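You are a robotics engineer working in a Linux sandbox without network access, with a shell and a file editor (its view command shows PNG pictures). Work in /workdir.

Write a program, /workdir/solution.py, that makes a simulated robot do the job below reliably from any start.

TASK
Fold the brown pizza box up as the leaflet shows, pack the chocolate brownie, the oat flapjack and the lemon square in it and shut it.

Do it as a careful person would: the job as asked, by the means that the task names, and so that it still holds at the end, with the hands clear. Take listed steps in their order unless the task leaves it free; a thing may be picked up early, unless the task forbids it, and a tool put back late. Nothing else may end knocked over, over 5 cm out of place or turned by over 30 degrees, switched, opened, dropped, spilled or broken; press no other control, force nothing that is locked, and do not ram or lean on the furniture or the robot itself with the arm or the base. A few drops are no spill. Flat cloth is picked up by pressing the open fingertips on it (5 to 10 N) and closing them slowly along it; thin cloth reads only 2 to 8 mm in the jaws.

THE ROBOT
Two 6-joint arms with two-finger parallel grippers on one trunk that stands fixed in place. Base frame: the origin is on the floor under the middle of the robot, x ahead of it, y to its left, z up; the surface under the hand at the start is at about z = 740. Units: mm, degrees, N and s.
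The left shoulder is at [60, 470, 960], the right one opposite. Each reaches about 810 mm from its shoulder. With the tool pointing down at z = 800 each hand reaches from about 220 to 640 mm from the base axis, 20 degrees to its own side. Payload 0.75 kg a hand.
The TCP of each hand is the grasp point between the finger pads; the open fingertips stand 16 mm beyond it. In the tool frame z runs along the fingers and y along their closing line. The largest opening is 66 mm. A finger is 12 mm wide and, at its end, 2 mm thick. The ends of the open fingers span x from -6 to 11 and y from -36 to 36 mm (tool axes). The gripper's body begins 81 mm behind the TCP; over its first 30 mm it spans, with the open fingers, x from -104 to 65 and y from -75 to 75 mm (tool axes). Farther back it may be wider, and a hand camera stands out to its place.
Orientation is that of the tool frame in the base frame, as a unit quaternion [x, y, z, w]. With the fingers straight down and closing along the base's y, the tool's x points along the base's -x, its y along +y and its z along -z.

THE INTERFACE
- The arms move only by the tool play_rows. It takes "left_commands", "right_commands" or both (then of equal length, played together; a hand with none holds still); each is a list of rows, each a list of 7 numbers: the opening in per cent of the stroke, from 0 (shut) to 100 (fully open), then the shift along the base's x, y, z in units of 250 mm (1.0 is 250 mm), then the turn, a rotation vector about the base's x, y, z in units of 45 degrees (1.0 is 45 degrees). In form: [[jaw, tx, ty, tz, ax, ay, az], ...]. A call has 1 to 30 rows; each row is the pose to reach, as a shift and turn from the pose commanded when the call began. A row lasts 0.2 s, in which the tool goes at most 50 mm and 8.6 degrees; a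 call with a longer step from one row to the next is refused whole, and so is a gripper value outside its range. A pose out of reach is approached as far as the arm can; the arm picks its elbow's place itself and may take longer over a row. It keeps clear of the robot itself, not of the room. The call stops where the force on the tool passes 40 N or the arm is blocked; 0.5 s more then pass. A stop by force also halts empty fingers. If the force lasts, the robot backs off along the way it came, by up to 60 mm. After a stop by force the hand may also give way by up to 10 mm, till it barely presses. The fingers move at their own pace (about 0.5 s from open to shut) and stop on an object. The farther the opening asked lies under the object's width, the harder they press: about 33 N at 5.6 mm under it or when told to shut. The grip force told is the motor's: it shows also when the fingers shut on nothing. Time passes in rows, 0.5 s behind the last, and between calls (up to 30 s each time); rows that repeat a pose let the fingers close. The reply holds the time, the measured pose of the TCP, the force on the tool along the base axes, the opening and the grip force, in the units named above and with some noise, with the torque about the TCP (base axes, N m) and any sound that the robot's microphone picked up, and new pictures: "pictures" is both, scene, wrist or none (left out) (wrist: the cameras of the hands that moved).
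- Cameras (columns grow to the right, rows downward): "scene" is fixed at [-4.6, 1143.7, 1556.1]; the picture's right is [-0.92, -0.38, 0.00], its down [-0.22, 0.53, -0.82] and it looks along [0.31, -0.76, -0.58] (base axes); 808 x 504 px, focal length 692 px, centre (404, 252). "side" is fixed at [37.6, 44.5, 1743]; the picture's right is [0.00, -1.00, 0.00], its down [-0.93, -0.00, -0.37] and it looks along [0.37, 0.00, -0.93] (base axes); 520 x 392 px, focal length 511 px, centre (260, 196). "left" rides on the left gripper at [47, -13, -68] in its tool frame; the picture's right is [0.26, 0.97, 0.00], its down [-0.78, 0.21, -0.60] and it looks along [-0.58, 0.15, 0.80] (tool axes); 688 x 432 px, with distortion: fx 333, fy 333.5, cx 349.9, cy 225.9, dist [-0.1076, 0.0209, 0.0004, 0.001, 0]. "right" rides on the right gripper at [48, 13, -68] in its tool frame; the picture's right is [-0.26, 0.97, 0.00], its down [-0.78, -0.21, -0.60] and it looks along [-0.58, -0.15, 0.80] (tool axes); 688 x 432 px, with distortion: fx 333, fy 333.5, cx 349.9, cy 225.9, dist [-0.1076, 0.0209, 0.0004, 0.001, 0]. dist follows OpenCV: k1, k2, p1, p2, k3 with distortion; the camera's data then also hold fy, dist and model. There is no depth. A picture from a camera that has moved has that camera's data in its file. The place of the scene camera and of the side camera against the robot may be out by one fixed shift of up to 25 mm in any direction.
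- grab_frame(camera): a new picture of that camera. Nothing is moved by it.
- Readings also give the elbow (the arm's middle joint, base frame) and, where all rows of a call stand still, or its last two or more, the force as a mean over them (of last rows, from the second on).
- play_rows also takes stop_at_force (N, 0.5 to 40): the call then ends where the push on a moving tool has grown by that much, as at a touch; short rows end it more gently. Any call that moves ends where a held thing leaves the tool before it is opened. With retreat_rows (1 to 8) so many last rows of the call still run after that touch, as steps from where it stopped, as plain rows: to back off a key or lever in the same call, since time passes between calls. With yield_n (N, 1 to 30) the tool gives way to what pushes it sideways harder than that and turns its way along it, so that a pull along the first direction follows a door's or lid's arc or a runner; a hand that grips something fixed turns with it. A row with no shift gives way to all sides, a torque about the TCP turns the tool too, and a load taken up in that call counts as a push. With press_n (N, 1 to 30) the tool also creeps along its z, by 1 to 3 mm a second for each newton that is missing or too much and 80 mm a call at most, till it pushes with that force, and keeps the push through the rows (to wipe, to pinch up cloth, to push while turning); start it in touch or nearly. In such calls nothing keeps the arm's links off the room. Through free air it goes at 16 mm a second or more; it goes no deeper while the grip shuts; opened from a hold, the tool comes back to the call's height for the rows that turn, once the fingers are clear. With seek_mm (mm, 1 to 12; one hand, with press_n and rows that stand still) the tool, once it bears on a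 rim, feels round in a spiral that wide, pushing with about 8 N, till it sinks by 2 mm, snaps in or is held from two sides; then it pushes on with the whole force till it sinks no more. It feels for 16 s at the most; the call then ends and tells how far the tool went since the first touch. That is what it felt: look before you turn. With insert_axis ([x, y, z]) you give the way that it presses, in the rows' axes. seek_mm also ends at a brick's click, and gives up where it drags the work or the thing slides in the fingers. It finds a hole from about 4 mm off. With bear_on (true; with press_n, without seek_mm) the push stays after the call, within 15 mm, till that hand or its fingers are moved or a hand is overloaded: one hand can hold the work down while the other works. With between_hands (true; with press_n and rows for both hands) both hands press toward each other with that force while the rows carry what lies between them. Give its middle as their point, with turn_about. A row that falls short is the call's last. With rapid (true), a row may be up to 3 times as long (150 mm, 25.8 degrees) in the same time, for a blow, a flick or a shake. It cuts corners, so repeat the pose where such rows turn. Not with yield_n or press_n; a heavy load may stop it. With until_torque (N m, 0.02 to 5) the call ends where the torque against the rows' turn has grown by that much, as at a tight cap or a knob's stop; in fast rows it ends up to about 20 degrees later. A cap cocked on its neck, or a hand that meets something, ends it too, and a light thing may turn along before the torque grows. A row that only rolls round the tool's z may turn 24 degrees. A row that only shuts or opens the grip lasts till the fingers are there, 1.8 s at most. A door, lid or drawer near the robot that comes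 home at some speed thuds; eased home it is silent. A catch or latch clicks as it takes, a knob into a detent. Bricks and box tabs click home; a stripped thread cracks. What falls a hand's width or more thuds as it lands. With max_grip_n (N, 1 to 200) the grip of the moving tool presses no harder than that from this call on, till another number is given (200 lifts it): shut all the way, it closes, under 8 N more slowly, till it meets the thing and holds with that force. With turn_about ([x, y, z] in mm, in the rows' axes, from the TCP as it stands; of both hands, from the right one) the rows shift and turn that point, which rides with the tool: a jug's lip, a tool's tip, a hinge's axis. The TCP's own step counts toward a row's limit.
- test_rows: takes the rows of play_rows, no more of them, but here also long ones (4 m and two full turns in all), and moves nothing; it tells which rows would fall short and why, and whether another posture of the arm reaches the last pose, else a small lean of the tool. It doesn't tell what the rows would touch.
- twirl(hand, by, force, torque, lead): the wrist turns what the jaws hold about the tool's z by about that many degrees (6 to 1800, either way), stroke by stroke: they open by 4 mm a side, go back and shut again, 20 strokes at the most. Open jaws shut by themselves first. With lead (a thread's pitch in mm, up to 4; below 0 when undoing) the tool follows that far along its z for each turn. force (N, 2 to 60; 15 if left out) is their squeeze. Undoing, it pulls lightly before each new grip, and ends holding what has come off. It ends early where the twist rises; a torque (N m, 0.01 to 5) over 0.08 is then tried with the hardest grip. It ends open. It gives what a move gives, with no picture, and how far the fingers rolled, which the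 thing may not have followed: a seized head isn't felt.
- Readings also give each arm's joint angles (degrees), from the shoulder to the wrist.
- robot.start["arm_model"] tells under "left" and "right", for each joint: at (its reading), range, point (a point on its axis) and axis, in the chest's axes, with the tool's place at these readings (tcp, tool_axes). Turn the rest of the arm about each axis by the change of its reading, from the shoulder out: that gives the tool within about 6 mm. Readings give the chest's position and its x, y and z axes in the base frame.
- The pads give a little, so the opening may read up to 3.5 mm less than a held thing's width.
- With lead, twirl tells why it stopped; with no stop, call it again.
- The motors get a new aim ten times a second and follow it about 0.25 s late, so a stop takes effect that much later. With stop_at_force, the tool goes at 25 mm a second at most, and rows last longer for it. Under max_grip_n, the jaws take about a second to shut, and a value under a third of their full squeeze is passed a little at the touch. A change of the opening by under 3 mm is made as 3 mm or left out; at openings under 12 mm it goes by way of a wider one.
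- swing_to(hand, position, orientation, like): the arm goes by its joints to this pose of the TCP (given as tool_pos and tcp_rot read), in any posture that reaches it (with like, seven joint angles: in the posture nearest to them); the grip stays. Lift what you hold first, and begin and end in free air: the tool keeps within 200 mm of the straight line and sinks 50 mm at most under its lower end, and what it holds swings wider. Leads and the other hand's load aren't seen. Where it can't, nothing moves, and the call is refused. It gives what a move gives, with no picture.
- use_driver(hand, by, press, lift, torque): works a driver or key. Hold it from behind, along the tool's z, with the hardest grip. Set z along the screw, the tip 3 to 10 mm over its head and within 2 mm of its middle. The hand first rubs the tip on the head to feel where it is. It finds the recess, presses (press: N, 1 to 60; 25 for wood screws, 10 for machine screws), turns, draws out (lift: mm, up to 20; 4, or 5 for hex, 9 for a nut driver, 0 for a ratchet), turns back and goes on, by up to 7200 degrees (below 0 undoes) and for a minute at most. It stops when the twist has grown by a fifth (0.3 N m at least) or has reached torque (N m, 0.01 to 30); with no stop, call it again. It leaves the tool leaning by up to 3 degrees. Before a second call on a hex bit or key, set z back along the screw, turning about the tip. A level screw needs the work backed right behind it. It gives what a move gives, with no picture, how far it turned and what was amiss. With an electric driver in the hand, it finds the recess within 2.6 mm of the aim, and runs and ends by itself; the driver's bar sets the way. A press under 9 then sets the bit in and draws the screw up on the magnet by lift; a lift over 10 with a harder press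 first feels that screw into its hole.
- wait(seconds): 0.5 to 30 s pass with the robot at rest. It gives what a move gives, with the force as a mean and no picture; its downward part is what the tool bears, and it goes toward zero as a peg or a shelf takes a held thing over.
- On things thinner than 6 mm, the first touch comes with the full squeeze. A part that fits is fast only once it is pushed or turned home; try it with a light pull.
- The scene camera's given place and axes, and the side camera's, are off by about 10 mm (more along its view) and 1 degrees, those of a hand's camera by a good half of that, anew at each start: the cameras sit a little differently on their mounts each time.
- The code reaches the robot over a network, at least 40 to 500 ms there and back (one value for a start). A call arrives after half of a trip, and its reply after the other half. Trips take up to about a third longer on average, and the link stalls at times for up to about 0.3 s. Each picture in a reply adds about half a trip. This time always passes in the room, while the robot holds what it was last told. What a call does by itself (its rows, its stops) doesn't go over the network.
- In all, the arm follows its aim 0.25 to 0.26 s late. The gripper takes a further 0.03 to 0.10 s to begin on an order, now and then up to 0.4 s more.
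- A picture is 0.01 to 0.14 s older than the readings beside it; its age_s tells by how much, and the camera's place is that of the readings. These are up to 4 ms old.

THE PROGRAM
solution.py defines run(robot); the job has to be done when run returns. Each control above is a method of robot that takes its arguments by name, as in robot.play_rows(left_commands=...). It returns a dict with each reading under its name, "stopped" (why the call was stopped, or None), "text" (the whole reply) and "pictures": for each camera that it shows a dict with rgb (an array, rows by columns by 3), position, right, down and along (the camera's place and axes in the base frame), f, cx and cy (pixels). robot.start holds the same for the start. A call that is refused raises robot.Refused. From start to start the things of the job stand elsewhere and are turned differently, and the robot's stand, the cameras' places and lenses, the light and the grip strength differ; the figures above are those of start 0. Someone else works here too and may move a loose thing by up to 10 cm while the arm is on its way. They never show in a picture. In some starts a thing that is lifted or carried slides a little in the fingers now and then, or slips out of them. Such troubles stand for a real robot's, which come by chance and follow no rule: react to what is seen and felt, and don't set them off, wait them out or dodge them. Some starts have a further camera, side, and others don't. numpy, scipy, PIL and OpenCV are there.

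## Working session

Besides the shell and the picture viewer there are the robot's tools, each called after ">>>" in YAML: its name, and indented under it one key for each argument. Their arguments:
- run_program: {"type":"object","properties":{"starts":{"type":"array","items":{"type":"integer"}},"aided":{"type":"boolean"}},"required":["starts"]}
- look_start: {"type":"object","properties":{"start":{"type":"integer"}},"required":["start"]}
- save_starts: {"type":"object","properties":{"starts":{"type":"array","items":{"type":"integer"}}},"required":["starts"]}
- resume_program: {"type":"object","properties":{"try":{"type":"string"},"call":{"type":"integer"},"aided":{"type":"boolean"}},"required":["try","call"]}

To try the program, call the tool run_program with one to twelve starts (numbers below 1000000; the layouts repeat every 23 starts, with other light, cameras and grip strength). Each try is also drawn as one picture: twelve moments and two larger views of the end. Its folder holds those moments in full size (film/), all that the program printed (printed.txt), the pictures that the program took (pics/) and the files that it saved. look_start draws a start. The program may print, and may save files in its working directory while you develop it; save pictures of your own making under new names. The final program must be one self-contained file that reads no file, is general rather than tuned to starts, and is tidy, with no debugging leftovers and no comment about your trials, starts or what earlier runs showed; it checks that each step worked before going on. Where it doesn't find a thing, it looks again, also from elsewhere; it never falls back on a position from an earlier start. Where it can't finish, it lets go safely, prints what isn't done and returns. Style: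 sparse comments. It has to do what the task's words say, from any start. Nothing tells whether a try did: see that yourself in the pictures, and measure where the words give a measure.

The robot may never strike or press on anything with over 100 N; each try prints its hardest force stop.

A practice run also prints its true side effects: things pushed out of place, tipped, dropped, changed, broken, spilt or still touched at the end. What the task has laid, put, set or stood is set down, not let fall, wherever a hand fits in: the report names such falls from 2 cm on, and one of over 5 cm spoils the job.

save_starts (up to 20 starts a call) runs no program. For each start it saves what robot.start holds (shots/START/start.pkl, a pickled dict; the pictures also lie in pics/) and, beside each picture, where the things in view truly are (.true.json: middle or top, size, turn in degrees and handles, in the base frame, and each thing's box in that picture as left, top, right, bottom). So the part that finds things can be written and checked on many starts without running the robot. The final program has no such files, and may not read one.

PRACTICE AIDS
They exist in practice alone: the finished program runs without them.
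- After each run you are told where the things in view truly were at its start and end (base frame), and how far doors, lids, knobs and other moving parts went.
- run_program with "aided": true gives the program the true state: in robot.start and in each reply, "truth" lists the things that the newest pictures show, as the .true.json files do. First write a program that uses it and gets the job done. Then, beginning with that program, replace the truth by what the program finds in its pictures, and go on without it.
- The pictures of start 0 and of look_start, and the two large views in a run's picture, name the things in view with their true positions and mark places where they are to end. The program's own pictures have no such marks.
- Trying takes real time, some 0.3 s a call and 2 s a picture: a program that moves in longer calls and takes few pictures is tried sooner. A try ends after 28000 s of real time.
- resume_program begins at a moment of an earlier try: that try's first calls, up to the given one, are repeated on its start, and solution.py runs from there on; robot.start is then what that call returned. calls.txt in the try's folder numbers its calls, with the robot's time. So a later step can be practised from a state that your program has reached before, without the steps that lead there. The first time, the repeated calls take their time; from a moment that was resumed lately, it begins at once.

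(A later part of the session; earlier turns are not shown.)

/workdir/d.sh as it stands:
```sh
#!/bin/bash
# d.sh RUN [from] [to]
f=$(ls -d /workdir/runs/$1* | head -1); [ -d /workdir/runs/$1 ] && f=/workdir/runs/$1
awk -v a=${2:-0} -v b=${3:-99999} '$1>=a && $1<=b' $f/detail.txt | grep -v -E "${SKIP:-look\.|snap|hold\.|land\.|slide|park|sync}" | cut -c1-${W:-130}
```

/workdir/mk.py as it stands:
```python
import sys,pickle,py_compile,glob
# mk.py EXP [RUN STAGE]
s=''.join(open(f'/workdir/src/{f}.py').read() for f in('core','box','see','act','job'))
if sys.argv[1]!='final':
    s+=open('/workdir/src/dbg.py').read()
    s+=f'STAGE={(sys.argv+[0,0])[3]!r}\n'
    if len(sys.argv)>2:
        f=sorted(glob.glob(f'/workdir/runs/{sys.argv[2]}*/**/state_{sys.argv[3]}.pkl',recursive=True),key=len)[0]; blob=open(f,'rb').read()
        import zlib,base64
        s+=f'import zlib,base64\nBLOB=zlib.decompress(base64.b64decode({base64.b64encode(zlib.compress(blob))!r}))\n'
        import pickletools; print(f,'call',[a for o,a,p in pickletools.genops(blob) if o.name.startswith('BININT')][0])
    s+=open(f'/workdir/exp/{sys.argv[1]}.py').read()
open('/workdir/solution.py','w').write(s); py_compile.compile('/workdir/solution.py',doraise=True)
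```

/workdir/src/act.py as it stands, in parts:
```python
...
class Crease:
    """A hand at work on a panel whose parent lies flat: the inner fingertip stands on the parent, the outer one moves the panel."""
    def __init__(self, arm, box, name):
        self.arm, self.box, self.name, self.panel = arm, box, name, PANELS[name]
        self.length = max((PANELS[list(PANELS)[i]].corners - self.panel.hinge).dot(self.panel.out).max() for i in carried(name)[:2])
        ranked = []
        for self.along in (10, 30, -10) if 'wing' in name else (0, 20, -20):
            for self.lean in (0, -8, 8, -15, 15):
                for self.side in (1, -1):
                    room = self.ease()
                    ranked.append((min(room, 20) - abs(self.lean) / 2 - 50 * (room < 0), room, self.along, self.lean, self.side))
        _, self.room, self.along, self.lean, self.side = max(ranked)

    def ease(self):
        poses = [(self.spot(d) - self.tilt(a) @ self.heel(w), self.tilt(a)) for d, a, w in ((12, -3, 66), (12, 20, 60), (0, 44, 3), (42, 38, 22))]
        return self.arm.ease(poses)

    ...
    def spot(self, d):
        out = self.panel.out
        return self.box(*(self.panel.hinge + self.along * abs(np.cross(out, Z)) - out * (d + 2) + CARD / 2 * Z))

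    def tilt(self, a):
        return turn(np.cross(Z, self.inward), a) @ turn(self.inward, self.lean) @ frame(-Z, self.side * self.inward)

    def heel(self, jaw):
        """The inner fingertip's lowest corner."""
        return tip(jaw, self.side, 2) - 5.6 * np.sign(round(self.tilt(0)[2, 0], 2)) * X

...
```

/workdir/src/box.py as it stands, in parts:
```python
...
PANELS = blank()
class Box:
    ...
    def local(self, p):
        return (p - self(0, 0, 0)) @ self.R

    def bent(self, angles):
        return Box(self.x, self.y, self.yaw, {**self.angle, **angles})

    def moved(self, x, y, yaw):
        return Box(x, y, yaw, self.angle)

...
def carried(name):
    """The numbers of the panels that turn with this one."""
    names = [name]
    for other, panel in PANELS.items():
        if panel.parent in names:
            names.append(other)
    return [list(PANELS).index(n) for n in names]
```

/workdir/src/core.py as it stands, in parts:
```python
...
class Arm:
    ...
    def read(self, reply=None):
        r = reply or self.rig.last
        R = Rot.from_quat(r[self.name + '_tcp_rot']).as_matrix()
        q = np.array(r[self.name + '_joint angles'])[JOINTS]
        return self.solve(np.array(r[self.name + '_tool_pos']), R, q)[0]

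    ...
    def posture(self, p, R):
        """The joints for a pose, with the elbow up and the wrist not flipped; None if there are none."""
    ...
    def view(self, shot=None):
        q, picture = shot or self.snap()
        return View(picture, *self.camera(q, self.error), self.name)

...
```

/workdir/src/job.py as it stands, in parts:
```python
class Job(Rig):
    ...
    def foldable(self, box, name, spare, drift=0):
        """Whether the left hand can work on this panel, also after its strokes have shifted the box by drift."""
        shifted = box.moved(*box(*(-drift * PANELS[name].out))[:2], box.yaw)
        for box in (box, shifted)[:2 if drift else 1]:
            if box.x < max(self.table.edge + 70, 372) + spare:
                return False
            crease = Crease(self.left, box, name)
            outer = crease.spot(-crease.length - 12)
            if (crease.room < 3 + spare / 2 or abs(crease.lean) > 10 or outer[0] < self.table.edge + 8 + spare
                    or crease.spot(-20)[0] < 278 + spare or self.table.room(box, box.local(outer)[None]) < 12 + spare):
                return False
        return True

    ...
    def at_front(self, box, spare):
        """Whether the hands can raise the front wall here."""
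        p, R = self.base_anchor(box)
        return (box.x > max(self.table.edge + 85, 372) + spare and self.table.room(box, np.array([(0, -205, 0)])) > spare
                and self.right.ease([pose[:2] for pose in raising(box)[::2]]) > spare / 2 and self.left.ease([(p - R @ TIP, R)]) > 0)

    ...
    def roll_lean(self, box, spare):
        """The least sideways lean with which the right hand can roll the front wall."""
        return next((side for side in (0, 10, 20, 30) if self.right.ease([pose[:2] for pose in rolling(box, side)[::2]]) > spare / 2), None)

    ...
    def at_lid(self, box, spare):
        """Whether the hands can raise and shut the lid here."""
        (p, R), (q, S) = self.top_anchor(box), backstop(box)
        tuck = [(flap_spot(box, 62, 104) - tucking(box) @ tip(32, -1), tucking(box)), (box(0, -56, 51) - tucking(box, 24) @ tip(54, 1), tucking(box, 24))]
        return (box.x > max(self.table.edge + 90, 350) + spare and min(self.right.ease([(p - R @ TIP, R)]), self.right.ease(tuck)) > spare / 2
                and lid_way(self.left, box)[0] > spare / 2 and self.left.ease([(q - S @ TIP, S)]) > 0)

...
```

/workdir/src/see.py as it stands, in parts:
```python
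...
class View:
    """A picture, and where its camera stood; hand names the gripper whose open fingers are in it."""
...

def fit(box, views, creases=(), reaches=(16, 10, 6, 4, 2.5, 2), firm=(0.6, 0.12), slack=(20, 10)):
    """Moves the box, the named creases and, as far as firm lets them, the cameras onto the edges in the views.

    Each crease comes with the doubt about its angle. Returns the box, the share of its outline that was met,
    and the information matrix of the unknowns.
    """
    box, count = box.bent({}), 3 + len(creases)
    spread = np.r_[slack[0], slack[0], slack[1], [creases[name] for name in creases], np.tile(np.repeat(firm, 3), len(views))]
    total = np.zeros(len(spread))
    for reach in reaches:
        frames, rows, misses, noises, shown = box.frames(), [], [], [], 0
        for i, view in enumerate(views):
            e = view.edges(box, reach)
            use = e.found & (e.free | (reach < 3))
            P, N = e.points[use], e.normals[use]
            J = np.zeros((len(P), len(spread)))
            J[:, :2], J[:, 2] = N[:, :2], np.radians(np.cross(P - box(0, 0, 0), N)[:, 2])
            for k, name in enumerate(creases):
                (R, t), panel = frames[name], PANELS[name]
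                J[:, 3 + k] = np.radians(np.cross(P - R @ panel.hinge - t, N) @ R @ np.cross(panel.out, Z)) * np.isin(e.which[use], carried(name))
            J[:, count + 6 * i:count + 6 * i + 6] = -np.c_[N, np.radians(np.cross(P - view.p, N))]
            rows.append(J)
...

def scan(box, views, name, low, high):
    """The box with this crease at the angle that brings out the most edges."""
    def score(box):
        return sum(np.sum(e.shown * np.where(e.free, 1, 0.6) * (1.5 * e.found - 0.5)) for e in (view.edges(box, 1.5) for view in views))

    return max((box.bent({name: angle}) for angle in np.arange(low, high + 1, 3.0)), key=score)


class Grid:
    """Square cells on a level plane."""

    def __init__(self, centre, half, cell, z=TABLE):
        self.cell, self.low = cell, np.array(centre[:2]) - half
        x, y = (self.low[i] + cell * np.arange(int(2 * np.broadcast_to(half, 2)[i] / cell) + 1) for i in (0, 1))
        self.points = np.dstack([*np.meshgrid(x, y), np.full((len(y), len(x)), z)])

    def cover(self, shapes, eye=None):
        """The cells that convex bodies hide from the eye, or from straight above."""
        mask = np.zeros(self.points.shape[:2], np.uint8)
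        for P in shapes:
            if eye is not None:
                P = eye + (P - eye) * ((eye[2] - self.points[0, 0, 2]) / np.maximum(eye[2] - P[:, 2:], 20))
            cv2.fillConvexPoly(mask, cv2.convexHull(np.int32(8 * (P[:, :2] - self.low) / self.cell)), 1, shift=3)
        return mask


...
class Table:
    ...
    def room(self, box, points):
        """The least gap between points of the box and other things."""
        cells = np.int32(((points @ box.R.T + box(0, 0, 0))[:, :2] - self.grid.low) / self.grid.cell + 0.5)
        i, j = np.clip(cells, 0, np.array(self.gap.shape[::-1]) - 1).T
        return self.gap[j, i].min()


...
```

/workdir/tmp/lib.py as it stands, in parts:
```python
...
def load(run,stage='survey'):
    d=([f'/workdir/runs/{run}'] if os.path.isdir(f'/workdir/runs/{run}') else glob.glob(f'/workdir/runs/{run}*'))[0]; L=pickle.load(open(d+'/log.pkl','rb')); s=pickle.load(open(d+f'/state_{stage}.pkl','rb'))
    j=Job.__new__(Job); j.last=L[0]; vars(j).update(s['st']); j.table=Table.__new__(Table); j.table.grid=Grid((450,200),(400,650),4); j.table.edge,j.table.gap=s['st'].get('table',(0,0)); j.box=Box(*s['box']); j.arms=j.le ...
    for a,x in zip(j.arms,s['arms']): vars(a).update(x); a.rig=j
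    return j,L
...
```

>>> resume_program:
  try: "083_start16"
  call: 299
  aided: true

```text
start 16: the program ran to its end; ended at 1412 s after 188 calls; force stops 0; side effects: none; picture: runs/084_start16/film.png
truly, at the start (base frame, mm): brown pizza box middle [361.0, 100.0, 741.0], turned -25.0 degrees; chocolate brownie middle [534.0, -275.0, 758.0], turned -6.0 degrees; brown pizza box inside top [362.0, 102.0, 743.0], turned -25.0 degrees; oat flapjack middle [551.0, -197.0, 757.0], turned -16.0 degrees; lemon square middle [568.0, -118.0, 757.0], turned -9.0 degrees; brown pizza box front wall middle [313.0, -2.0, 741.0], turned to -0.0 degrees (shut 90.0, open 0.0); brown pizza box wall top middle [301.0, -27.0, 741.0], turned to -0.0 degrees (shut 90.0, open 0.0); brown pizza box right side middle [459.0, 54.0, 741.0], turned to 0.0 degrees (shut 90.0, open 0.0); brown pizza box left side middle [263.0, 147.0, 741.0], turned to 0.0 degrees (shut 90.0, open 0.0); brown pizza box inner wall middle [290.0, -51.0, 741.0], turned to 0.0 degrees (shut 90.0, open 0.0); brown pizza box right front ear middle [410.0, -49.0, 741.0], turned to -0.0 degrees (shut 90.0, open 0.0); brown pizza box left front ear middle [214.0, 43.0, 741.0], turned to -0.0 degrees (shut 90.0, open 0.0); brown pizza box back wall middle [409.0, 203.0, 741.0], turned to -0.0 degrees (shut 90.0, open 0.0); brown pizza box right back ear middle [507.0, 156.0, 741.0], turned to 0.0 degrees (shut 90.0, open 0.0); brown pizza box left back ear middle [311.0, 248.0, 741.0], turned to 0.0 degrees (shut 90.0, open 0.0); brown pizza box lid middle [455.0, 301.0, 741.0], turned to 0.0 degrees (shut 90.0, open 0.0)
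truly, at the end (base frame, mm): brown pizza box middle [411.0, 86.0, 742.0], turned 10.0 degrees; chocolate brownie middle [534.0, -275.0, 758.0], turned -6.0 degrees; brown pizza box inside top [411.0, 88.0, 743.0], turned 10.0 degrees; oat flapjack middle [551.0, -197.0, 757.0], turned -16.0 degrees; lemon square middle [568.0, -118.0, 757.0], turned -9.0 degrees; brown pizza box left back ear middle [340.0, 160.0, 766.0], turned to 90.9 degrees (shut 90.0, open 0.0); brown pizza box right back ear middle [453.0, 180.0, 766.0], turned to 89.9 degrees (shut 90.0, open 0.0); brown pizza box left lid wing middle [296.0, 294.0, 760.0], turned to 93.5 degrees (shut 90.0, open 0.0); brown pizza box back wall middle [392.0, 198.0, 741.0], turned to -0.0 degrees (shut 90.0, open 0.0); brown pizza box lid middle [374.0, 304.0, 741.0], turned to -0.0 degrees (shut 90.0, open 0.0); brown pizza box right lid wing middle [470.0, 324.0, 742.0], turned to 0.5 degrees (shut 90.0, open 0.0); brown pizza box left side middle [328.0, 72.0, 766.0], turned to 89.6 degrees (shut 90.0, open 0.0); brown pizza box right side middle [494.0, 100.0, 766.0], turned to 89.2 degrees (shut 90.0, open 0.0); brown pizza box lid flap middle [356.0, 406.0, 742.0], turned to 0.1 degrees (shut 90.0, open 0.0); brown pizza box wall top middle [426.0, 1.0, 790.0], turned to 90.3 degrees (shut 90.0, open 0.0); brown pizza box inner wall middle [425.0, 5.0, 766.0], turned to 88.9 degrees (shut 90.0, open 0.0)
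truly, parts that move: brown pizza box front wall turns from 90 (shut) to 0 (open) degrees: -0 at the start, -0 to 89.8 on the way, 89.4 at the end; brown pizza box wall top turns from 90 (shut) to 0 (open) degrees: -0 at the start, -0 to 90.3 on the way, 90.3 at the end; brown pizza box right side turns from 90 (shut) to 0 (open) degrees: 0 at the start, 0 to 89.2 on the way, 89.2 at the end; brown pizza box left side turns from 90 (shut) to 0 (open) degrees: 0 at the start, 0 to 89.6 on the way, 89.6 at the end; brown pizza box inner wall turns from 90 (shut) to 0 (open) degrees: 0 at the start, 0 to 108 on the way, 88.9 at the end; brown pizza box right front ear turns from 90 (shut) to 0 (open) degrees: -0 at the start, -0 to 89.6 on the way, 89.6 at the end; brown pizza box left front ear turns from 90 (shut) to 0 (open) degrees: -0 at the start, -0 to 89.6 on the way, 89.6 at the end; brown pizza box back wall turns from 90 (shut) to 0 (open) degrees: -0 at the start, -0.5 to -0 on the way, -0 at the end
309 see 1.03 400,153,0 
311 see 1.00 400,154,0 
320 see 1.07 398,154,2 LW=-0(0)
329 see 1.04 398,154,2 LW=10(14)
337 see 1.07 400,154,1 LW=35(34)
347 see 1.04 408,153,2 LW=69(69)
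355 see 1.08 413,151,1 LW=92(94)
365 see 1.07 411,91,10 
375 see 1.07 413,91,10 
385 see 1.08 413,91,10 
395 see 1.09 412,90,10 
the box cannot be moved; trying again
401 see 1.06 412,90,10 
411 see 1.09 413,90,10 
421 see 1.08 413,90,10 
431 see 1.07 413,90,10 
441 see 1.07 414,90,9 
the box cannot be moved; trying again
447 see 1.06 414,90,9 
457 see 1.09 414,90,10 
467 see 1.09 413,90,10 
477 see 1.08 413,90,10 
487 see 1.07 413,91,10 
487 TROUBLE the box cannot be moved ['persist', 'lid_edges', 'fold', 'place']
```

```bash
cd /workdir; cat > tmp/t1.py <<'E'
from lib import *
j,L=load('083_start16','latch')
for b in (j.box.moved(413,151,1),j.box.moved(412,90,10),j.box.moved(400,150,0)):
    c=Crease(j.left,b,'right wing'); o=c.spot(-c.length-12); print(c.room,c.lean,c.along,c.side,o,j.table.room(b,b.local(o)[None]))
g=np.clip(j.table.gap*2+100,0,255).astype(np.uint8); g=cv2.cvtColor(g,cv2.COLOR_GRAY2BGR); g[j.table.gap<=0]=(0,0,160)
cv2.imwrite('m.png',cv2.resize(g.transpose(1,0,2)[::-1,::-1],None,fx=1.6,fy=1.6)); print(j.table.edge)
E
cd tmp; python3 t1.py
```

```text
-1 0 10 -1 [538.15 384.22 743.  ] 162
26.281128762202215 -8 -10 -1 [502.6  320.23 743.  ] 188
-1 0 10 -1 [529.2 381.  743. ] 169
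214.0
```

```bash
cd /workdir; python3 - <<'E'
s=open('src/act.py').read()
s=s.replace("for self.lean in (0, -8, 8, -15, 15):","for self.lean in (0, -8, 8):")
open('src/act.py','w').write(s)
s=open('src/job.py').read()
s=s.replace("if (crease.room < 3 + spare / 2 or abs(crease.lean) > 10 or outer[0]","if (crease.room < 3 + spare / 2 or outer[0]")
open('src/job.py','w').write(s)
E
cat > tmp/t1.py <<'E'
from lib import *
j,L=load('083_start16','latch'); j.table.gap=j.table.gap*0+200; j.table.edge=200
T=dict(LW=lambda b:j.foldable(b,'left wing',6,25),RW=lambda b:j.foldable(b,'right wing',6,25),FL=lambda b:j.foldable(b,'flap',6,25),lid=lambda b:j.at_lid(b,6),roll=lambda b:j.at_front(b,6) and j.roll_lean(b,6) is not None)
for yaw in(-10,0,10):
    print('yaw',yaw,list(T),'x 380..520')
    for y in range(220,59,-30):
        print('%3d'%y,'  '.join(''.join('#' if f(j.box.moved(x,y,yaw)) else '.' for x in range(380,521,20)) for f in T.values()))
E
cd tmp; time python3 t1.py
```

```text
yaw -10 ['LW', 'RW', 'FL', 'lid', 'roll'] x 380..520
220 #####...  ........  .#######  ........  ........
190 #####...  ........  .#######  ##......  ........
160 ####....  ........  .#######  ####....  ........
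130 ####....  ........  .#######  ######..  ........
100 ####....  ........  .#######  ########  .####...
 70 ###.....  ........  .#######  ########  ..#####.
yaw 0 ['LW', 'RW', 'FL', 'lid', 'roll'] x 380..520
220 .######.  ........  ########  ........  ........
190 .######.  ........  ########  #.......  ........
160 .######.  ........  ########  ###.....  ........
130 .#####..  ........  ########  #####...  ###.....
100 .#####..  ........  ########  ######..  ######..
 70 .#####..  ........  ########  #######.  ########
yaw 10 ['LW', 'RW', 'FL', 'lid', 'roll'] x 380..520
220 ..######  ........  ########  ........  ........
190 ..######  ........  ########  ........  ........
160 ..######  ........  ########  #.......  #.......
130 ..######  ........  ########  ###.....  ####....
100 ...#####  ......##  ########  #####...  #####...
 70 ...#####  ..######  ########  ######..  ######..
real	1m10.029s
user	1m10.132s
sys	0m0.060s
```

```bash
cd /workdir; cat > tmp/t2.py <<'E'
from lib import *
np.set_printoptions(precision=0)
j,L=load('083_start16','latch'); a=j.left; print(a.range.T)
for pl in((400,130,0),(460,130,0),(520,130,0),(430,235,0)):
  for name in ('right wing',) if pl[1]<200 else ('right side',):
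    c=Crease(a,j.box.moved(*pl),name); c.along=-10
    for c.lean in(0,8,-8):
      for c.side in(-1,):
        out=[]
        for d,t,w in((12,-3,66),(12,20,60),(12,30,40),(0,44,3),(42,38,22)):
            q=a.posture(c.spot(d)-c.tilt(t)@c.heel(w),c.tilt(t)); out.append(None if q is None else q[3:])
        print(pl,c.lean,c.side,*out)
E
cd tmp; python3 t2.py
```

```text
[[-175. -104.    2. -175. -105. -175.]
 [ 175.   70.  178.  175.  126.  175.]]
(400, 130, 0) 0 -1 [  1.  54. -75.] [-19.  21. -54.] [-75.  11.   4.] [-141.   28.   73.] [-132.   22.   65.]
(400, 130, 0) 8 -1 [ 11.  51. -84.] [  8.  17. -83.] None None None
(400, 130, 0) -8 -1 [ -8.  57. -67.] [-33.  28. -38.] [-69.  21.   1.] [-119.   31.   56.] [-107.   27.   46.]
(460, 130, 0) 0 -1 [  1.  64. -76.] [-12.  28. -63.] [-44.  13. -30.] [-135.   21.   63.] [-121.   16.   50.]
(460, 130, 0) 8 -1 [ 10.  61. -83.] [  7.  24. -84.] [  1.   6. -77.] None None
(460, 130, 0) -8 -1 [ -7.  67. -70.] [-26.  34. -49.] [-54.  23. -19.] [-111.   26.   43.] [-98.  23.  30.]
(520, 130, 0) 0 -1 [  1.  80. -77.] [ -9.  36. -69.] [-25.  19. -52.] [-120.   15.   44.] [-96.  12.  21.]
(520, 130, 0) 8 -1 [  9.  76. -82.] [  7.  33. -84.] [  4.  15. -83.] None None
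(520, 130, 0) -8 -1 [ -7.  84. -74.] [-21.  42. -57.] [-40.  27. -36.] [-98.  23.  25.] [-82.  21.  10.]
(430, 235, 0) 0 -1 [  1.  67. -64.] [-19.  34. -44.] [-45.  24. -16.] [-100.   26.   41.] [-86.  24.  29.]
(430, 235, 0) 8 -1 [ 10.  62. -70.] [ -5.  27. -58.] [-38.  13. -25.] [-125.   21.   63.] [-110.   16.   50.]
(430, 235, 0) -8 -1 [ -6.  73. -59.] [-27.  43. -36.] [-47.  34. -13.] [-85.  34.  28.] [-73.  33.  19.]
```

```bash
cd /workdir; python3 - <<'E'
s=open('src/act.py').read()
s=s.replace("((12, -3, 66), (12, 20, 60), (0, 44, 3), (42, 38, 22))","((12, -3, 66), (12, 20, 60), (12, 31, 40), (0, 44, 3), (42, 38, 22))")
s=s.replace("""                    ranked.append((min(room, 20) - abs(self.lean) / 2 - 50 * (room < 0), room, self.along, self.lean, self.side))
""","""                    ranked.append((min(room, 24) - abs(self.lean) / 2 - 50 * (room < 0), room, self.along, self.lean, self.side))
            if max(ranked)[0] >= 20:
                break
""")
open('src/act.py','w').write(s)
E
sed -i "s/^T=dict.*/T=dict(RW=lambda b:j.foldable(b,'right wing',6,25),RS=lambda b:j.foldable(b,'right side',6,25))/" tmp/t1.py; cd tmp; time python3 t1.py; cd ..;  python3 mk.py b 083_start16 latch
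```

```text
yaw -10 ['RW', 'RS'] x 380..520
220 ..#.....  ..##....
190 ........  ..#.....
160 ........  ..#.....
130 ........  ........
100 ..##....  ........
 70 ..##....  ........
yaw 0 ['RW', 'RS'] x 380..520
220 ..##....  ..###...
190 ..###...  ..##....
160 ..#####.  ..#.....
130 ..#####.  ........
100 ..####..  ........
 70 ..####..  ........
yaw 10 ['RW', 'RS'] x 380..520
220 ..######  ..###...
190 ..######  ..####..
160 ..######  ..###...
130 ..######  ..##....
100 ..######  ..#.....
 70 ..######  ........
/workdir/runs/083_start16/state_latch.pkl call 299
real	0m33.294s
user	0m33.422s
sys	0m0.048s
```

>>> resume_program:
  try: "083_start16"
  call: 299
  aided: true

```text
start 16: the program ran to its end; ended at 2337 s after 411 calls; force stops 0; side effects: none; picture: runs/085_start16/film.png
truly, at the start (base frame, mm): brown pizza box middle [361.0, 100.0, 741.0], turned -25.0 degrees; chocolate brownie middle [534.0, -275.0, 758.0], turned -6.0 degrees; brown pizza box inside top [362.0, 102.0, 743.0], turned -25.0 degrees; oat flapjack middle [551.0, -197.0, 757.0], turned -16.0 degrees; lemon square middle [568.0, -118.0, 757.0], turned -9.0 degrees; brown pizza box front wall middle [313.0, -2.0, 741.0], turned to -0.0 degrees (shut 90.0, open 0.0); brown pizza box wall top middle [301.0, -27.0, 741.0], turned to -0.0 degrees (shut 90.0, open 0.0); brown pizza box right side middle [459.0, 54.0, 741.0], turned to 0.0 degrees (shut 90.0, open 0.0); brown pizza box left side middle [263.0, 147.0, 741.0], turned to 0.0 degrees (shut 90.0, open 0.0); brown pizza box inner wall middle [290.0, -51.0, 741.0], turned to 0.0 degrees (shut 90.0, open 0.0); brown pizza box right front ear middle [410.0, -49.0, 741.0], turned to -0.0 degrees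 (shut 90.0, open 0.0); brown pizza box left front ear middle [214.0, 43.0, 741.0], turned to -0.0 degrees (shut 90.0, open 0.0); brown pizza box back wall middle [409.0, 203.0, 741.0], turned to -0.0 degrees (shut 90.0, open 0.0); brown pizza box right back ear middle [507.0, 156.0, 741.0], turned to 0.0 degrees (shut 90.0, open 0.0); brown pizza box left back ear middle [311.0, 248.0, 741.0], turned to 0.0 degrees (shut 90.0, open 0.0); brown pizza box lid middle [455.0, 301.0, 741.0], turned to 0.0 degrees (shut 90.0, open 0.0)
truly, at the end (base frame, mm): brown pizza box middle [386.0, 171.0, 742.0], turned 3.0 degrees; chocolate brownie middle [534.0, -275.0, 758.0], turned -6.0 degrees; brown pizza box inside top [386.0, 173.0, 743.0], turned 3.0 degrees; oat flapjack middle [551.0, -197.0, 757.0], turned -16.0 degrees; lemon square middle [568.0, -118.0, 757.0], turned -9.0 degrees; brown pizza box left lid wing middle [298.0, 372.0, 799.0], turned to 96.2 degrees (shut 90.0, open 0.0); brown pizza box lid flap middle [371.0, 457.0, 840.0], turned to 59.5 degrees (shut 90.0, open 0.0); brown pizza box lid middle [375.0, 382.0, 781.0], turned to 28.7 degrees (shut 90.0, open 0.0); brown pizza box right lid wing middle [452.0, 380.0, 799.0], turned to 96.8 degrees (shut 90.0, open 0.0); brown pizza box left back ear middle [324.0, 254.0, 766.0], turned to 90.4 degrees (shut 90.0, open 0.0); brown pizza box right back ear middle [439.0, 260.0, 766.0], turned to 89.4 degrees (shut 90.0, open 0.0); brown pizza box back wall middle [380.0, 284.0, 742.0], turned to -0.8 degrees (shut 90.0, open 0.0); brown pizza box left side middle [302.0, 167.0, 766.0], turned to 89.2 degrees (shut 90.0, open 0.0); brown pizza box right side middle [470.0, 176.0, 766.0], turned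 to 89.2 degrees (shut 90.0, open 0.0); brown pizza box wall top middle [391.0, 85.0, 790.0], turned to 90.4 degrees (shut 90.0, open 0.0); brown pizza box inner wall middle [390.0, 89.0, 766.0], turned to 88.7 degrees (shut 90.0, open 0.0)
truly, parts that move: brown pizza box front wall turns from 90 (shut) to 0 (open) degrees: -0 at the start, -0 to 90.5 on the way, 89.4 at the end; brown pizza box wall top turns from 90 (shut) to 0 (open) degrees: -0 at the start, -0 to 90.4 on the way, 90.4 at the end; brown pizza box right side turns from 90 (shut) to 0 (open) degrees: 0 at the start, 0 to 89.3 on the way, 89.2 at the end; brown pizza box left side turns from 90 (shut) to 0 (open) degrees: 0 at the start, 0 to 89.3 on the way, 89.2 at the end; brown pizza box inner wall turns from 90 (shut) to 0 (open) degrees: 0 at the start, 0 to 89 on the way, 88.7 at the end; brown pizza box right front ear turns from 90 (shut) to 0 (open) degrees: -0 at the start, -0 to 90.8 on the way, 89.6 at the end; brown pizza box left front ear turns from 90 (shut) to 0 (open) degrees: -0 at the start, -0 to 90.8 on the way, 89.6 at the end; brown pizza box back wall turns from 90 (shut) to 0 (open) degrees: -0 at the start, -0.8 to -0 on the way, -0.8 at the end
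402,154,4 FL=-1(0)
440 see 1.00 401,157,4 FL=-0(0)
449 see 1.00 402,152,4 FL=10(15)
458 see 0.90 406,138,4 LS=64(89) RS=65(89) FW=65(89) WT=66(90) IW=66(89) FL=15(34) LW=74(96) LFE=67(90) RFE=64(90) LBE=65(91) RBE=66(90)
466 see 0.00 406,138,4 LS=64(89) RS=65(89) FW=65(89) WT=66(90) IW=66(89) FL=15(64) LW=74(96) LFE=67(90) RFE=64(90) LBE=65(91) RBE=66(90)
470 see 1.03 400,134,4 WT=42(90) IW=62(89) FL=0(64) LFE=82(90) RFE=79(90)
480 see 0.00 400,134,4 WT=42(90) IW=62(89) FL=0(66) LFE=82(90) RFE=79(90)
484 see 1.03 398,139,4 WT=41(90) IW=60(89) FL=0(66) LFE=82(90) RFE=80(90)
493 see 0.00 398,139,4 WT=41(90) IW=60(89) FL=0(66) LFE=82(90) RFE=80(90)
497 see 1.02 394,148,5 WT=41(90) IW=59(89) FL=0(66) LFE=82(90) RFE=81(90)
506 see 0.00 394,148,5 WT=41(90) IW=59(89) FL=0(66) LFE=82(90) RFE=81(90)
510 see 1.02 392,160,4 WT=41(90) IW=59(89) FL=0(66) LFE=82(90) RFE=81(90)
519 see 0.00 392,160,4 WT=41(90) IW=59(89) FL=0(66) LFE=82(90) RFE=81(90)
523 see 1.03 390,167,4 WT=41(90) IW=58(89) FL=0(66) LFE=82(90) RFE=81(90)
532 see 0.00 390,167,4 WT=41(90) IW=58(89) FL=0(66) LFE=82(90) RFE=81(90)
536 see 1.04 388,174,4 WT=41(90) IW=58(89) FL=69(66) LFE=82(90) RFE=81(90)
537 == lid_edges box 388,174,4 LS=89 RS=90 FW=90 WT=41(90) IW=58(89) FL=69(66) LW=97 RW=97 LFE=82(90) RFE=81(90) LBE=89 RBE=90
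554 see 0.96 389,175,3 WT=42(90) IW=59(89) BW=10(-0) LID=3(24) FL=69(63) LFE=82(90) RFE=81(90)
572 see 0.98 388,175,3 WT=43(90) IW=59(89) BW=7(-0) LID=9(23) FL=69(63) LFE=82(90) RFE=81(90)
590 see 0.97 388,175,3 WT=43(90) IW=58(89) BW=7(-0) LID=9(24) FL=69(63) LFE=82(90) RFE=81(90)
the back wall does not come up; trying again
596 see 0.98 388,175,3 WT=43(90) IW=58(89) BW=6(-0) LID=10(24) FL=69(63) LFE=82(90) RFE=81(90)
614 see 0.96 389,176,3 WT=43(90) IW=58(89) BW=8(-0) LID=9(26) FL=69(62) LFE=82(90) RFE=81(90)
632 see 0.97 388,176,3 WT=44(90) IW=58(89) BW=8(-0) LID=10(26) FL=69(62) LFE=82(90) RFE=81(90)
650 see 0.98 388,175,3 WT=44(90) IW=58(89) BW=7(-0) LID=12(27) FL=69(60) LFE=82(90) RFE=81(90)
the back wall does not come up; trying again
656 see 0.98 388,175,3 WT=44(90) IW=58(89) BW=7(-0) LID=13(27) FL=69(60) LFE=82(90) RFE=81(90)
674 see 0.97 388,175,3 WT=44(90) IW=57(89) BW=8(-0) LID=12(28) FL=69(61) LFE=82(90) RFE=81(90)
692 see 0.97 388,176,3 WT=45(90) IW=57(89) BW=8(-0) LID=12(28) FL=69(61) LFE=82(90) RFE=81(90)
710 see 0.97 388,175,3 WT=45(90) IW=57(89) BW=8(-1) LID=12(29) FL=69(60) LFE=82(90) RFE=81(90)
710 TROUBLE the back wall does not come up ['persist', 'back_wall']
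```

```bash
cd /workdir; grep -E 'see|==' runs/085_start16/detail.txt | awk '$1<440' | cut -c1-100; ./d.sh 085 537 554; ./d.sh 085 450 466; ls runs/085_start16/pics | sed -n '17,24p' | tr '\n' ' '
```

```text
309 see 1.02 400,152,-0 
311 see 1.06 400,153,0 
320 see 1.07 397,153,1 LW=-0(0)
329 see 1.07 395,153,2 LW=-0(7)
338 see 1.05 400,152,1 LW=23(24)
346 see 1.08 400,152,1 LW=34(34)
356 see 1.05 407,151,1 LW=68(68)
364 see 1.10 412,149,0 LW=94(96) RBE=94(90)
366 see 1.02 411,151,0 
375 see 0.98 417,152,-1 RW=-0(0)
384 see 1.00 415,150,0 RW=-0(6)
393 see 1.00 415,149,2 RW=21(17)
401 see 1.00 413,148,3 RW=35(30)
411 see 1.03 407,150,3 RW=69(69)
419 see 0.93 405,150,4 RW=97(97)
421 see 1.00 405,148,4 
431 see 1.00 402,154,4 FL=-1(0)
537 fold.peek.go l[  0 326 117] F[1 0 2] w66/0
537 == lid_edges box 388,174,4 LS=89 RS=90 FW=90 WT=41(90) IW=58(89) FL=69(66) LW=97 RW=97 LFE=82(90) RFE=81(90) LBE=89 RBE=90
541 back_wall.push_lid.go l[  0 388 132] F[-6 -4  2] w0/6 T 386,171,4
542 back_wall.push_lid.move l[  0 353   5] F[2 1 3] w0/6
543 back_wall.push_lid.move l[  0 307  26] F[ 3  6 -6] w0/5 LID=5
544 back_wall.push_lid.move l[  0  69 192] F[-6  3  0] w0/5 T 387,170,3 FW=90 LFE=91 RFE=91
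545 back_wall.wait RFE=90
546 back_wall.move l[  0 303 230] F[ 0  0 -4] w0/5 FL=63
554 see 0.96 389,175,3 WT=42(90) IW=59(89) BW=10(-0) LID=3(24) FL=69(63) LFE=82(90) RFE=81(90)
453 fold.stroke.move l[  0 315   0] F[-2 -1 22] w56/10
454 fold.stroke.grip l[  0 315   0] F[-2  0 21] w56/10
455 stroke.roll.move l[ -1 308  16] F[-3  5 13] w38/4 T 401,143,4 FL=66
456 stroke.rock.move l[ -1 327   3] F[ 5  0 -2] w66/0 T 401,137,4 FL=34
457 fold.stroke.move l[ -1 327 116] F[ 0  0 -5] w66/0
458 see 0.90 406,138,4 LS=64(89) RS=65(89) FW=65(89) WT=66(90) IW=66(89) FL=15(34) LW=74(96) LFE=67(90) RFE=64(90) LBE=65(91) RBE=
461 fold.stroke.move l[  0 313   0] F[ 2 -2 25] w53/1 T 401,138,4
462 fold.stroke.grip l[  0 309   1] F[ 1 -4 27] w43/5 FL=53
463 stroke.roll.move l[ -5 301   5] F[-5  3  5] w5/2 T 400,132,4 FL=120
464 stroke.rock.move l[ -5 332   3] F[ 6  0 -3] w66/0 T 399,130,4 FL=64
465 fold.stroke.move l[ -6 332 116] F[ 0  1 -4] w66/0
466 see 0.00 406,138,4 LS=64(89) RS=65(89) FW=65(89) WT=66(90) IW=66(89) FL=15(64) LW=74(96) LFE=67(90) RFE=64(90) LBE=65(91) RBE=
425_left.json 425_left.png 427_left.json 427_left.png 436_left.json 436_left.png 445_left.json 445_left.png 
```

```bash
cd /workdir; python3 - <<'E'
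s=open('src/see.py').read()
s=s.replace("firm=(0.6, 0.12), slack=(20, 10)):","firm=(0.6, 0.12), slack=(20, 10), skip=()):")
s=s.replace("use = e.found & (e.free | (reach < 3))","use = e.found & (e.free | (reach < 3)) & ~np.isin(e.which, skip)")
i=s.index('def scan('); k=s.index('class Grid')
s=s[:i]+'''def tally(box, views):
    """For each panel, how much of its edges should show and how much of that is found."""
    edges = [view.edges(box, 1.5) for view in views]
    return [sum(np.bincount(e.which, e.shown * np.where(e.free, 1, 0.6) * (e.found | every), len(PANELS)) for e in edges) for every in (True, False)]


def merit(box, views):
    shown, found = tally(box, views)
    return 1.5 * found.sum() - 0.5 * shown.sum()


def scan(box, views, name, low, high):
    """The box with this crease at the angle that brings out the most edges."""
    angle = box.angle[name]
    return max((box.bent({name: a}) for a in np.arange(low, high + 1, 3.0)), key=lambda b: merit(b, views) - 0.03 * abs(b.angle[name] - angle))


def recognise(guess, views, unsure):
    """The box as the views show it, or None; unsure holds ranges for the creases that may have moved."""
    doubts = {name: 3 for name, angle in guess.angle.items() if angle or name in unsure}
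    box, met, H = fit(guess, views, doubts, reaches=(25, 16, 10, 6, 4, 2.5, 2), skip=[i for name in unsure for i in carried(name)])
    if np.linalg.inv(H).diagonal()[:2].max() > 3 ** 2:
        return None
    for name in [name for name in PANELS if name in unsure]:
        box = scan(box, views, name, *unsure[name])
    if unsure:
        fits = [fit(box, views, {**doubts, **dict.fromkeys(unsure, doubt)}, reaches=reaches) for doubt, reaches in ((20, (16, 10, 6, 4, 2.5, 2)), (4, (4, 2.5, 2)))]
        box, met, _ = max(fits, key=lambda fitted: merit(fitted[0], views))
    return box if met > 0.85 else None


'''+s[k:]
open('src/see.py','w').write(s)
E
cat > tmp/reg.py <<'E'
from lib import *
import copy
SH = {'left side': 'LS', 'right side': 'RS', 'front': 'FW', 'top': 'WT', 'inner': 'IW', 'back': 'BW', 'lid': 'LID', 'flap': 'FL', 'left wing': 'LW', 'right wing': 'RW', 'left front ear': 'LFE', 'right front ear': 'RFE', 'left back ear': 'LBE', 'right back ear': 'RBE'}
def cases(run):
    L=pickle.load(open(glob.glob(f'/workdir/runs/{run}*/log.pkl')[0],'rb')); pics=[]; prev=None
    for r in L:
        if 'update' in r:
            u=r['update']; k=len(u['views'])
            if prev and prev['n']==u['n']: continue
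            vs=[View(p,*pose,h) for (h,p),pose in zip(pics[-k:],u['views'])]
            yield u,vs
            prev=u
        elif 'snap' in (r.get('who') or []) and r.get('pictures'): pics+=[x for x in r['pictures'].items()]
if __name__=='__main__':
  for run in sys.argv[1:]:
    for u,vs in cases(run):
        if not u['scans']: continue
        T=u['truth'][3]; g=Box(*u['before']); sc=u['scans']
        g=g.bent({n:T[n] for n in SH if n not in sc and abs(T[n]-g.angle[n])>6})
        t=time.time(); b=recognise(g,vs,sc)
        if b is None: print(run,u['n'],len(vs),'None',[SH[n] for n in sc]); continue
        sh,fo=tally(b,vs); P=list(PANELS)
        print(run,u['n'],len(vs),'%.0f,%.0f'%(b.x-u['truth'][0],b.y-u['truth'][1]),' '.join(f'{SH[n]}={b.angle[n]:.0f}({T[n]:.0f})[{fo[carried(n)].sum():.0f}/{sh[carried(n)].sum():.0f}]' for n in sc),'|',*[f'{SH.get(n,n)}[{fo[i]:.0f}/{sh[i]:.0f}]' for i,n in enumerate(P) if sh[i]>10 and fo[i]<.5*sh[i]],'%.1fs'%(time.time()-t))
E
cd tmp; python3 reg.py 075 078 079 085 | cut -c1-150
```

```text
075 186 2 2,5 LFE=91(93)[24/24] LBE=92(89)[35/39] RBE=89(88)[25/29] RFE=-1(-1)[35/35] | 5.5s
075 188 2 2,5 LFE=91(93)[23/24] LBE=92(89)[35/39] RBE=89(88)[26/29] RFE=-1(-1)[34/34] | 5.5s
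075 192 2 2,6 LFE=95(93)[10/10] LBE=90(89)[20/25] RBE=88(88)[37/40] RFE=-1(-1)[26/26] | 5.4s
075 194 2 2,6 LFE=95(93)[10/10] LBE=90(89)[20/25] RBE=88(88)[37/40] RFE=-1(-1)[26/26] | 5.3s
075 198 2 2,6 LFE=91(93)[19/20] LBE=91(89)[23/25] RBE=88(88)[35/37] RFE=101(-1)[4/8] | 5.3s
075 200 2 2,6 LFE=91(93)[19/20] LBE=91(89)[23/25] RBE=88(88)[34/36] RFE=101(-1)[4/8] | 5.4s
075 204 2 2,5 LFE=87(93)[0/0] LBE=89(89)[9/9] RBE=87(88)[35/35] RFE=-1(-1)[30/30] | 5.3s
075 206 2 2,5 LFE=87(93)[0/0] LBE=89(89)[9/9] RBE=87(88)[35/35] RFE=-1(-1)[30/30] | 5.3s
075 212 2 1,5 LFE=92(93)[17/17] LBE=91(89)[23/27] RBE=89(88)[31/34] RFE=-1(-1)[37/37] | 5.3s
075 214 2 1,5 LFE=92(93)[17/17] LBE=91(89)[23/27] RBE=89(88)[31/34] RFE=-1(-1)[37/37] | 5.3s
075 218 2 1,6 LFE=90(93)[10/10] LBE=90(89)[20/25] RBE=89(88)[37/39] RFE=-1(-1)[25/25] | 5.2s
075 220 2 1,6 LFE=90(93)[10/10] LBE=90(89)[20/24] RBE=88(88)[36/39] RFE=-1(-1)[25/25] | 5.3s
075 224 2 2,6 LFE=91(93)[19/20] LBE=91(89)[23/25] RBE=88(88)[34/36] RFE=99(-1)[4/7] | 5.4s
075 226 2 2,6 LFE=91(93)[19/20] LBE=91(89)[23/25] RBE=88(88)[34/36] RFE=100(-1)[3/8] | 5.5s
075 230 2 2,5 LFE=87(93)[0/0] LBE=89(89)[9/10] RBE=87(88)[35/35] RFE=-1(-1)[30/30] | 5.9s
075 232 2 2,5 LFE=87(93)[0/0] LBE=89(89)[9/10] RBE=87(88)[35/35] RFE=-1(-1)[30/30] | 5.2s
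078 202 1 1,4 IW=-0(-0)[35/35] | 0.7s
078 211 1 1,4 IW=8(11)[9/9] | 1.1s
078 219 1 1,4 IW=15(17)[10/10] | 0.8s
078 238 2 1,5 FW=53(52)[85/86] | 1.7s
079 250 2 1,5 FW=40(41)[74/75] WT=49(52)[69/70] IW=16(14)[69/69] | 3.1s
085 320 1 2,4 LW=-3(0)[28/28] | 0.8s
085 329 1 1,4 LW=-1(7)[27/27] | 0.8s
085 338 1 2,4 LW=24(24)[26/26] | 0.8s
085 346 1 2,5 LW=34(34)[27/27] | 0.8s
085 356 1 1,5 LW=68(68)[26/26] | 0.8s
085 364 1 2,5 LW=94(96)[44/44] | 1.1s
085 375 1 None ['RW']
085 384 1 None ['RW']
085 393 1 None ['RW']
085 401 1 None ['RW']
085 411 1 0,7 RW=69(69)[12/13] | 0.8s
085 419 1 1,6 RW=97(97)[28/31] | 0.7s
085 431 1 None ['FL']
085 440 1 None ['FL']
085 449 1 None ['FL']
085 458 1 None ['FL']
085 466 1 None ['FL']
085 470 2 1,4 FL=15(64)[0/0] | 1.6s
085 480 1 None ['FL']
085 484 2 2,4 FL=0(66)[0/0] | 1.5s
085 493 1 None ['FL']
085 497 2 1,3 FL=0(66)[0/0] | 1.5s
085 506 1 None ['FL']
085 510 2 2,4 FL=0(66)[0/0] | 1.5s
085 519 1 None ['FL']
085 523 2 2,4 FL=0(66)[0/0] | 1.6s
085 532 1 None ['FL']
085 536 2 2,4 FL=0(66)[0/0] | 1.7s
085 554 2 2,4 BW=-0(-0)[69/70] LID=24(24)[37/38] | 1.8s
085 572 2 1,4 BW=-1(-0)[68/69] LID=24(23)[36/37] | 1.8s
085 590 2 1,4 BW=-1(-0)[68/69] LID=24(24)[36/37] | 1.8s
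085 614 2 2,5 BW=-1(-0)[69/69] LID=25(26)[37/37] | 1.8s
085 632 2 1,4 BW=-1(-0)[68/68] LID=26(26)[37/37] | 1.8s
085 650 2 2,4 BW=-1(-0)[68/68] LID=27(27)[37/37] | 1.8s
085 674 2 2,5 BW=-1(-0)[68/68] LID=28(28)[37/37] | 1.9s
085 692 2 2,4 BW=-1(-0)[69/69] LID=28(28)[38/38] | 1.9s
085 710 2 2,4 BW=-1(-1)[70/71] LID=28(29)[39/40] | 2.0s
```

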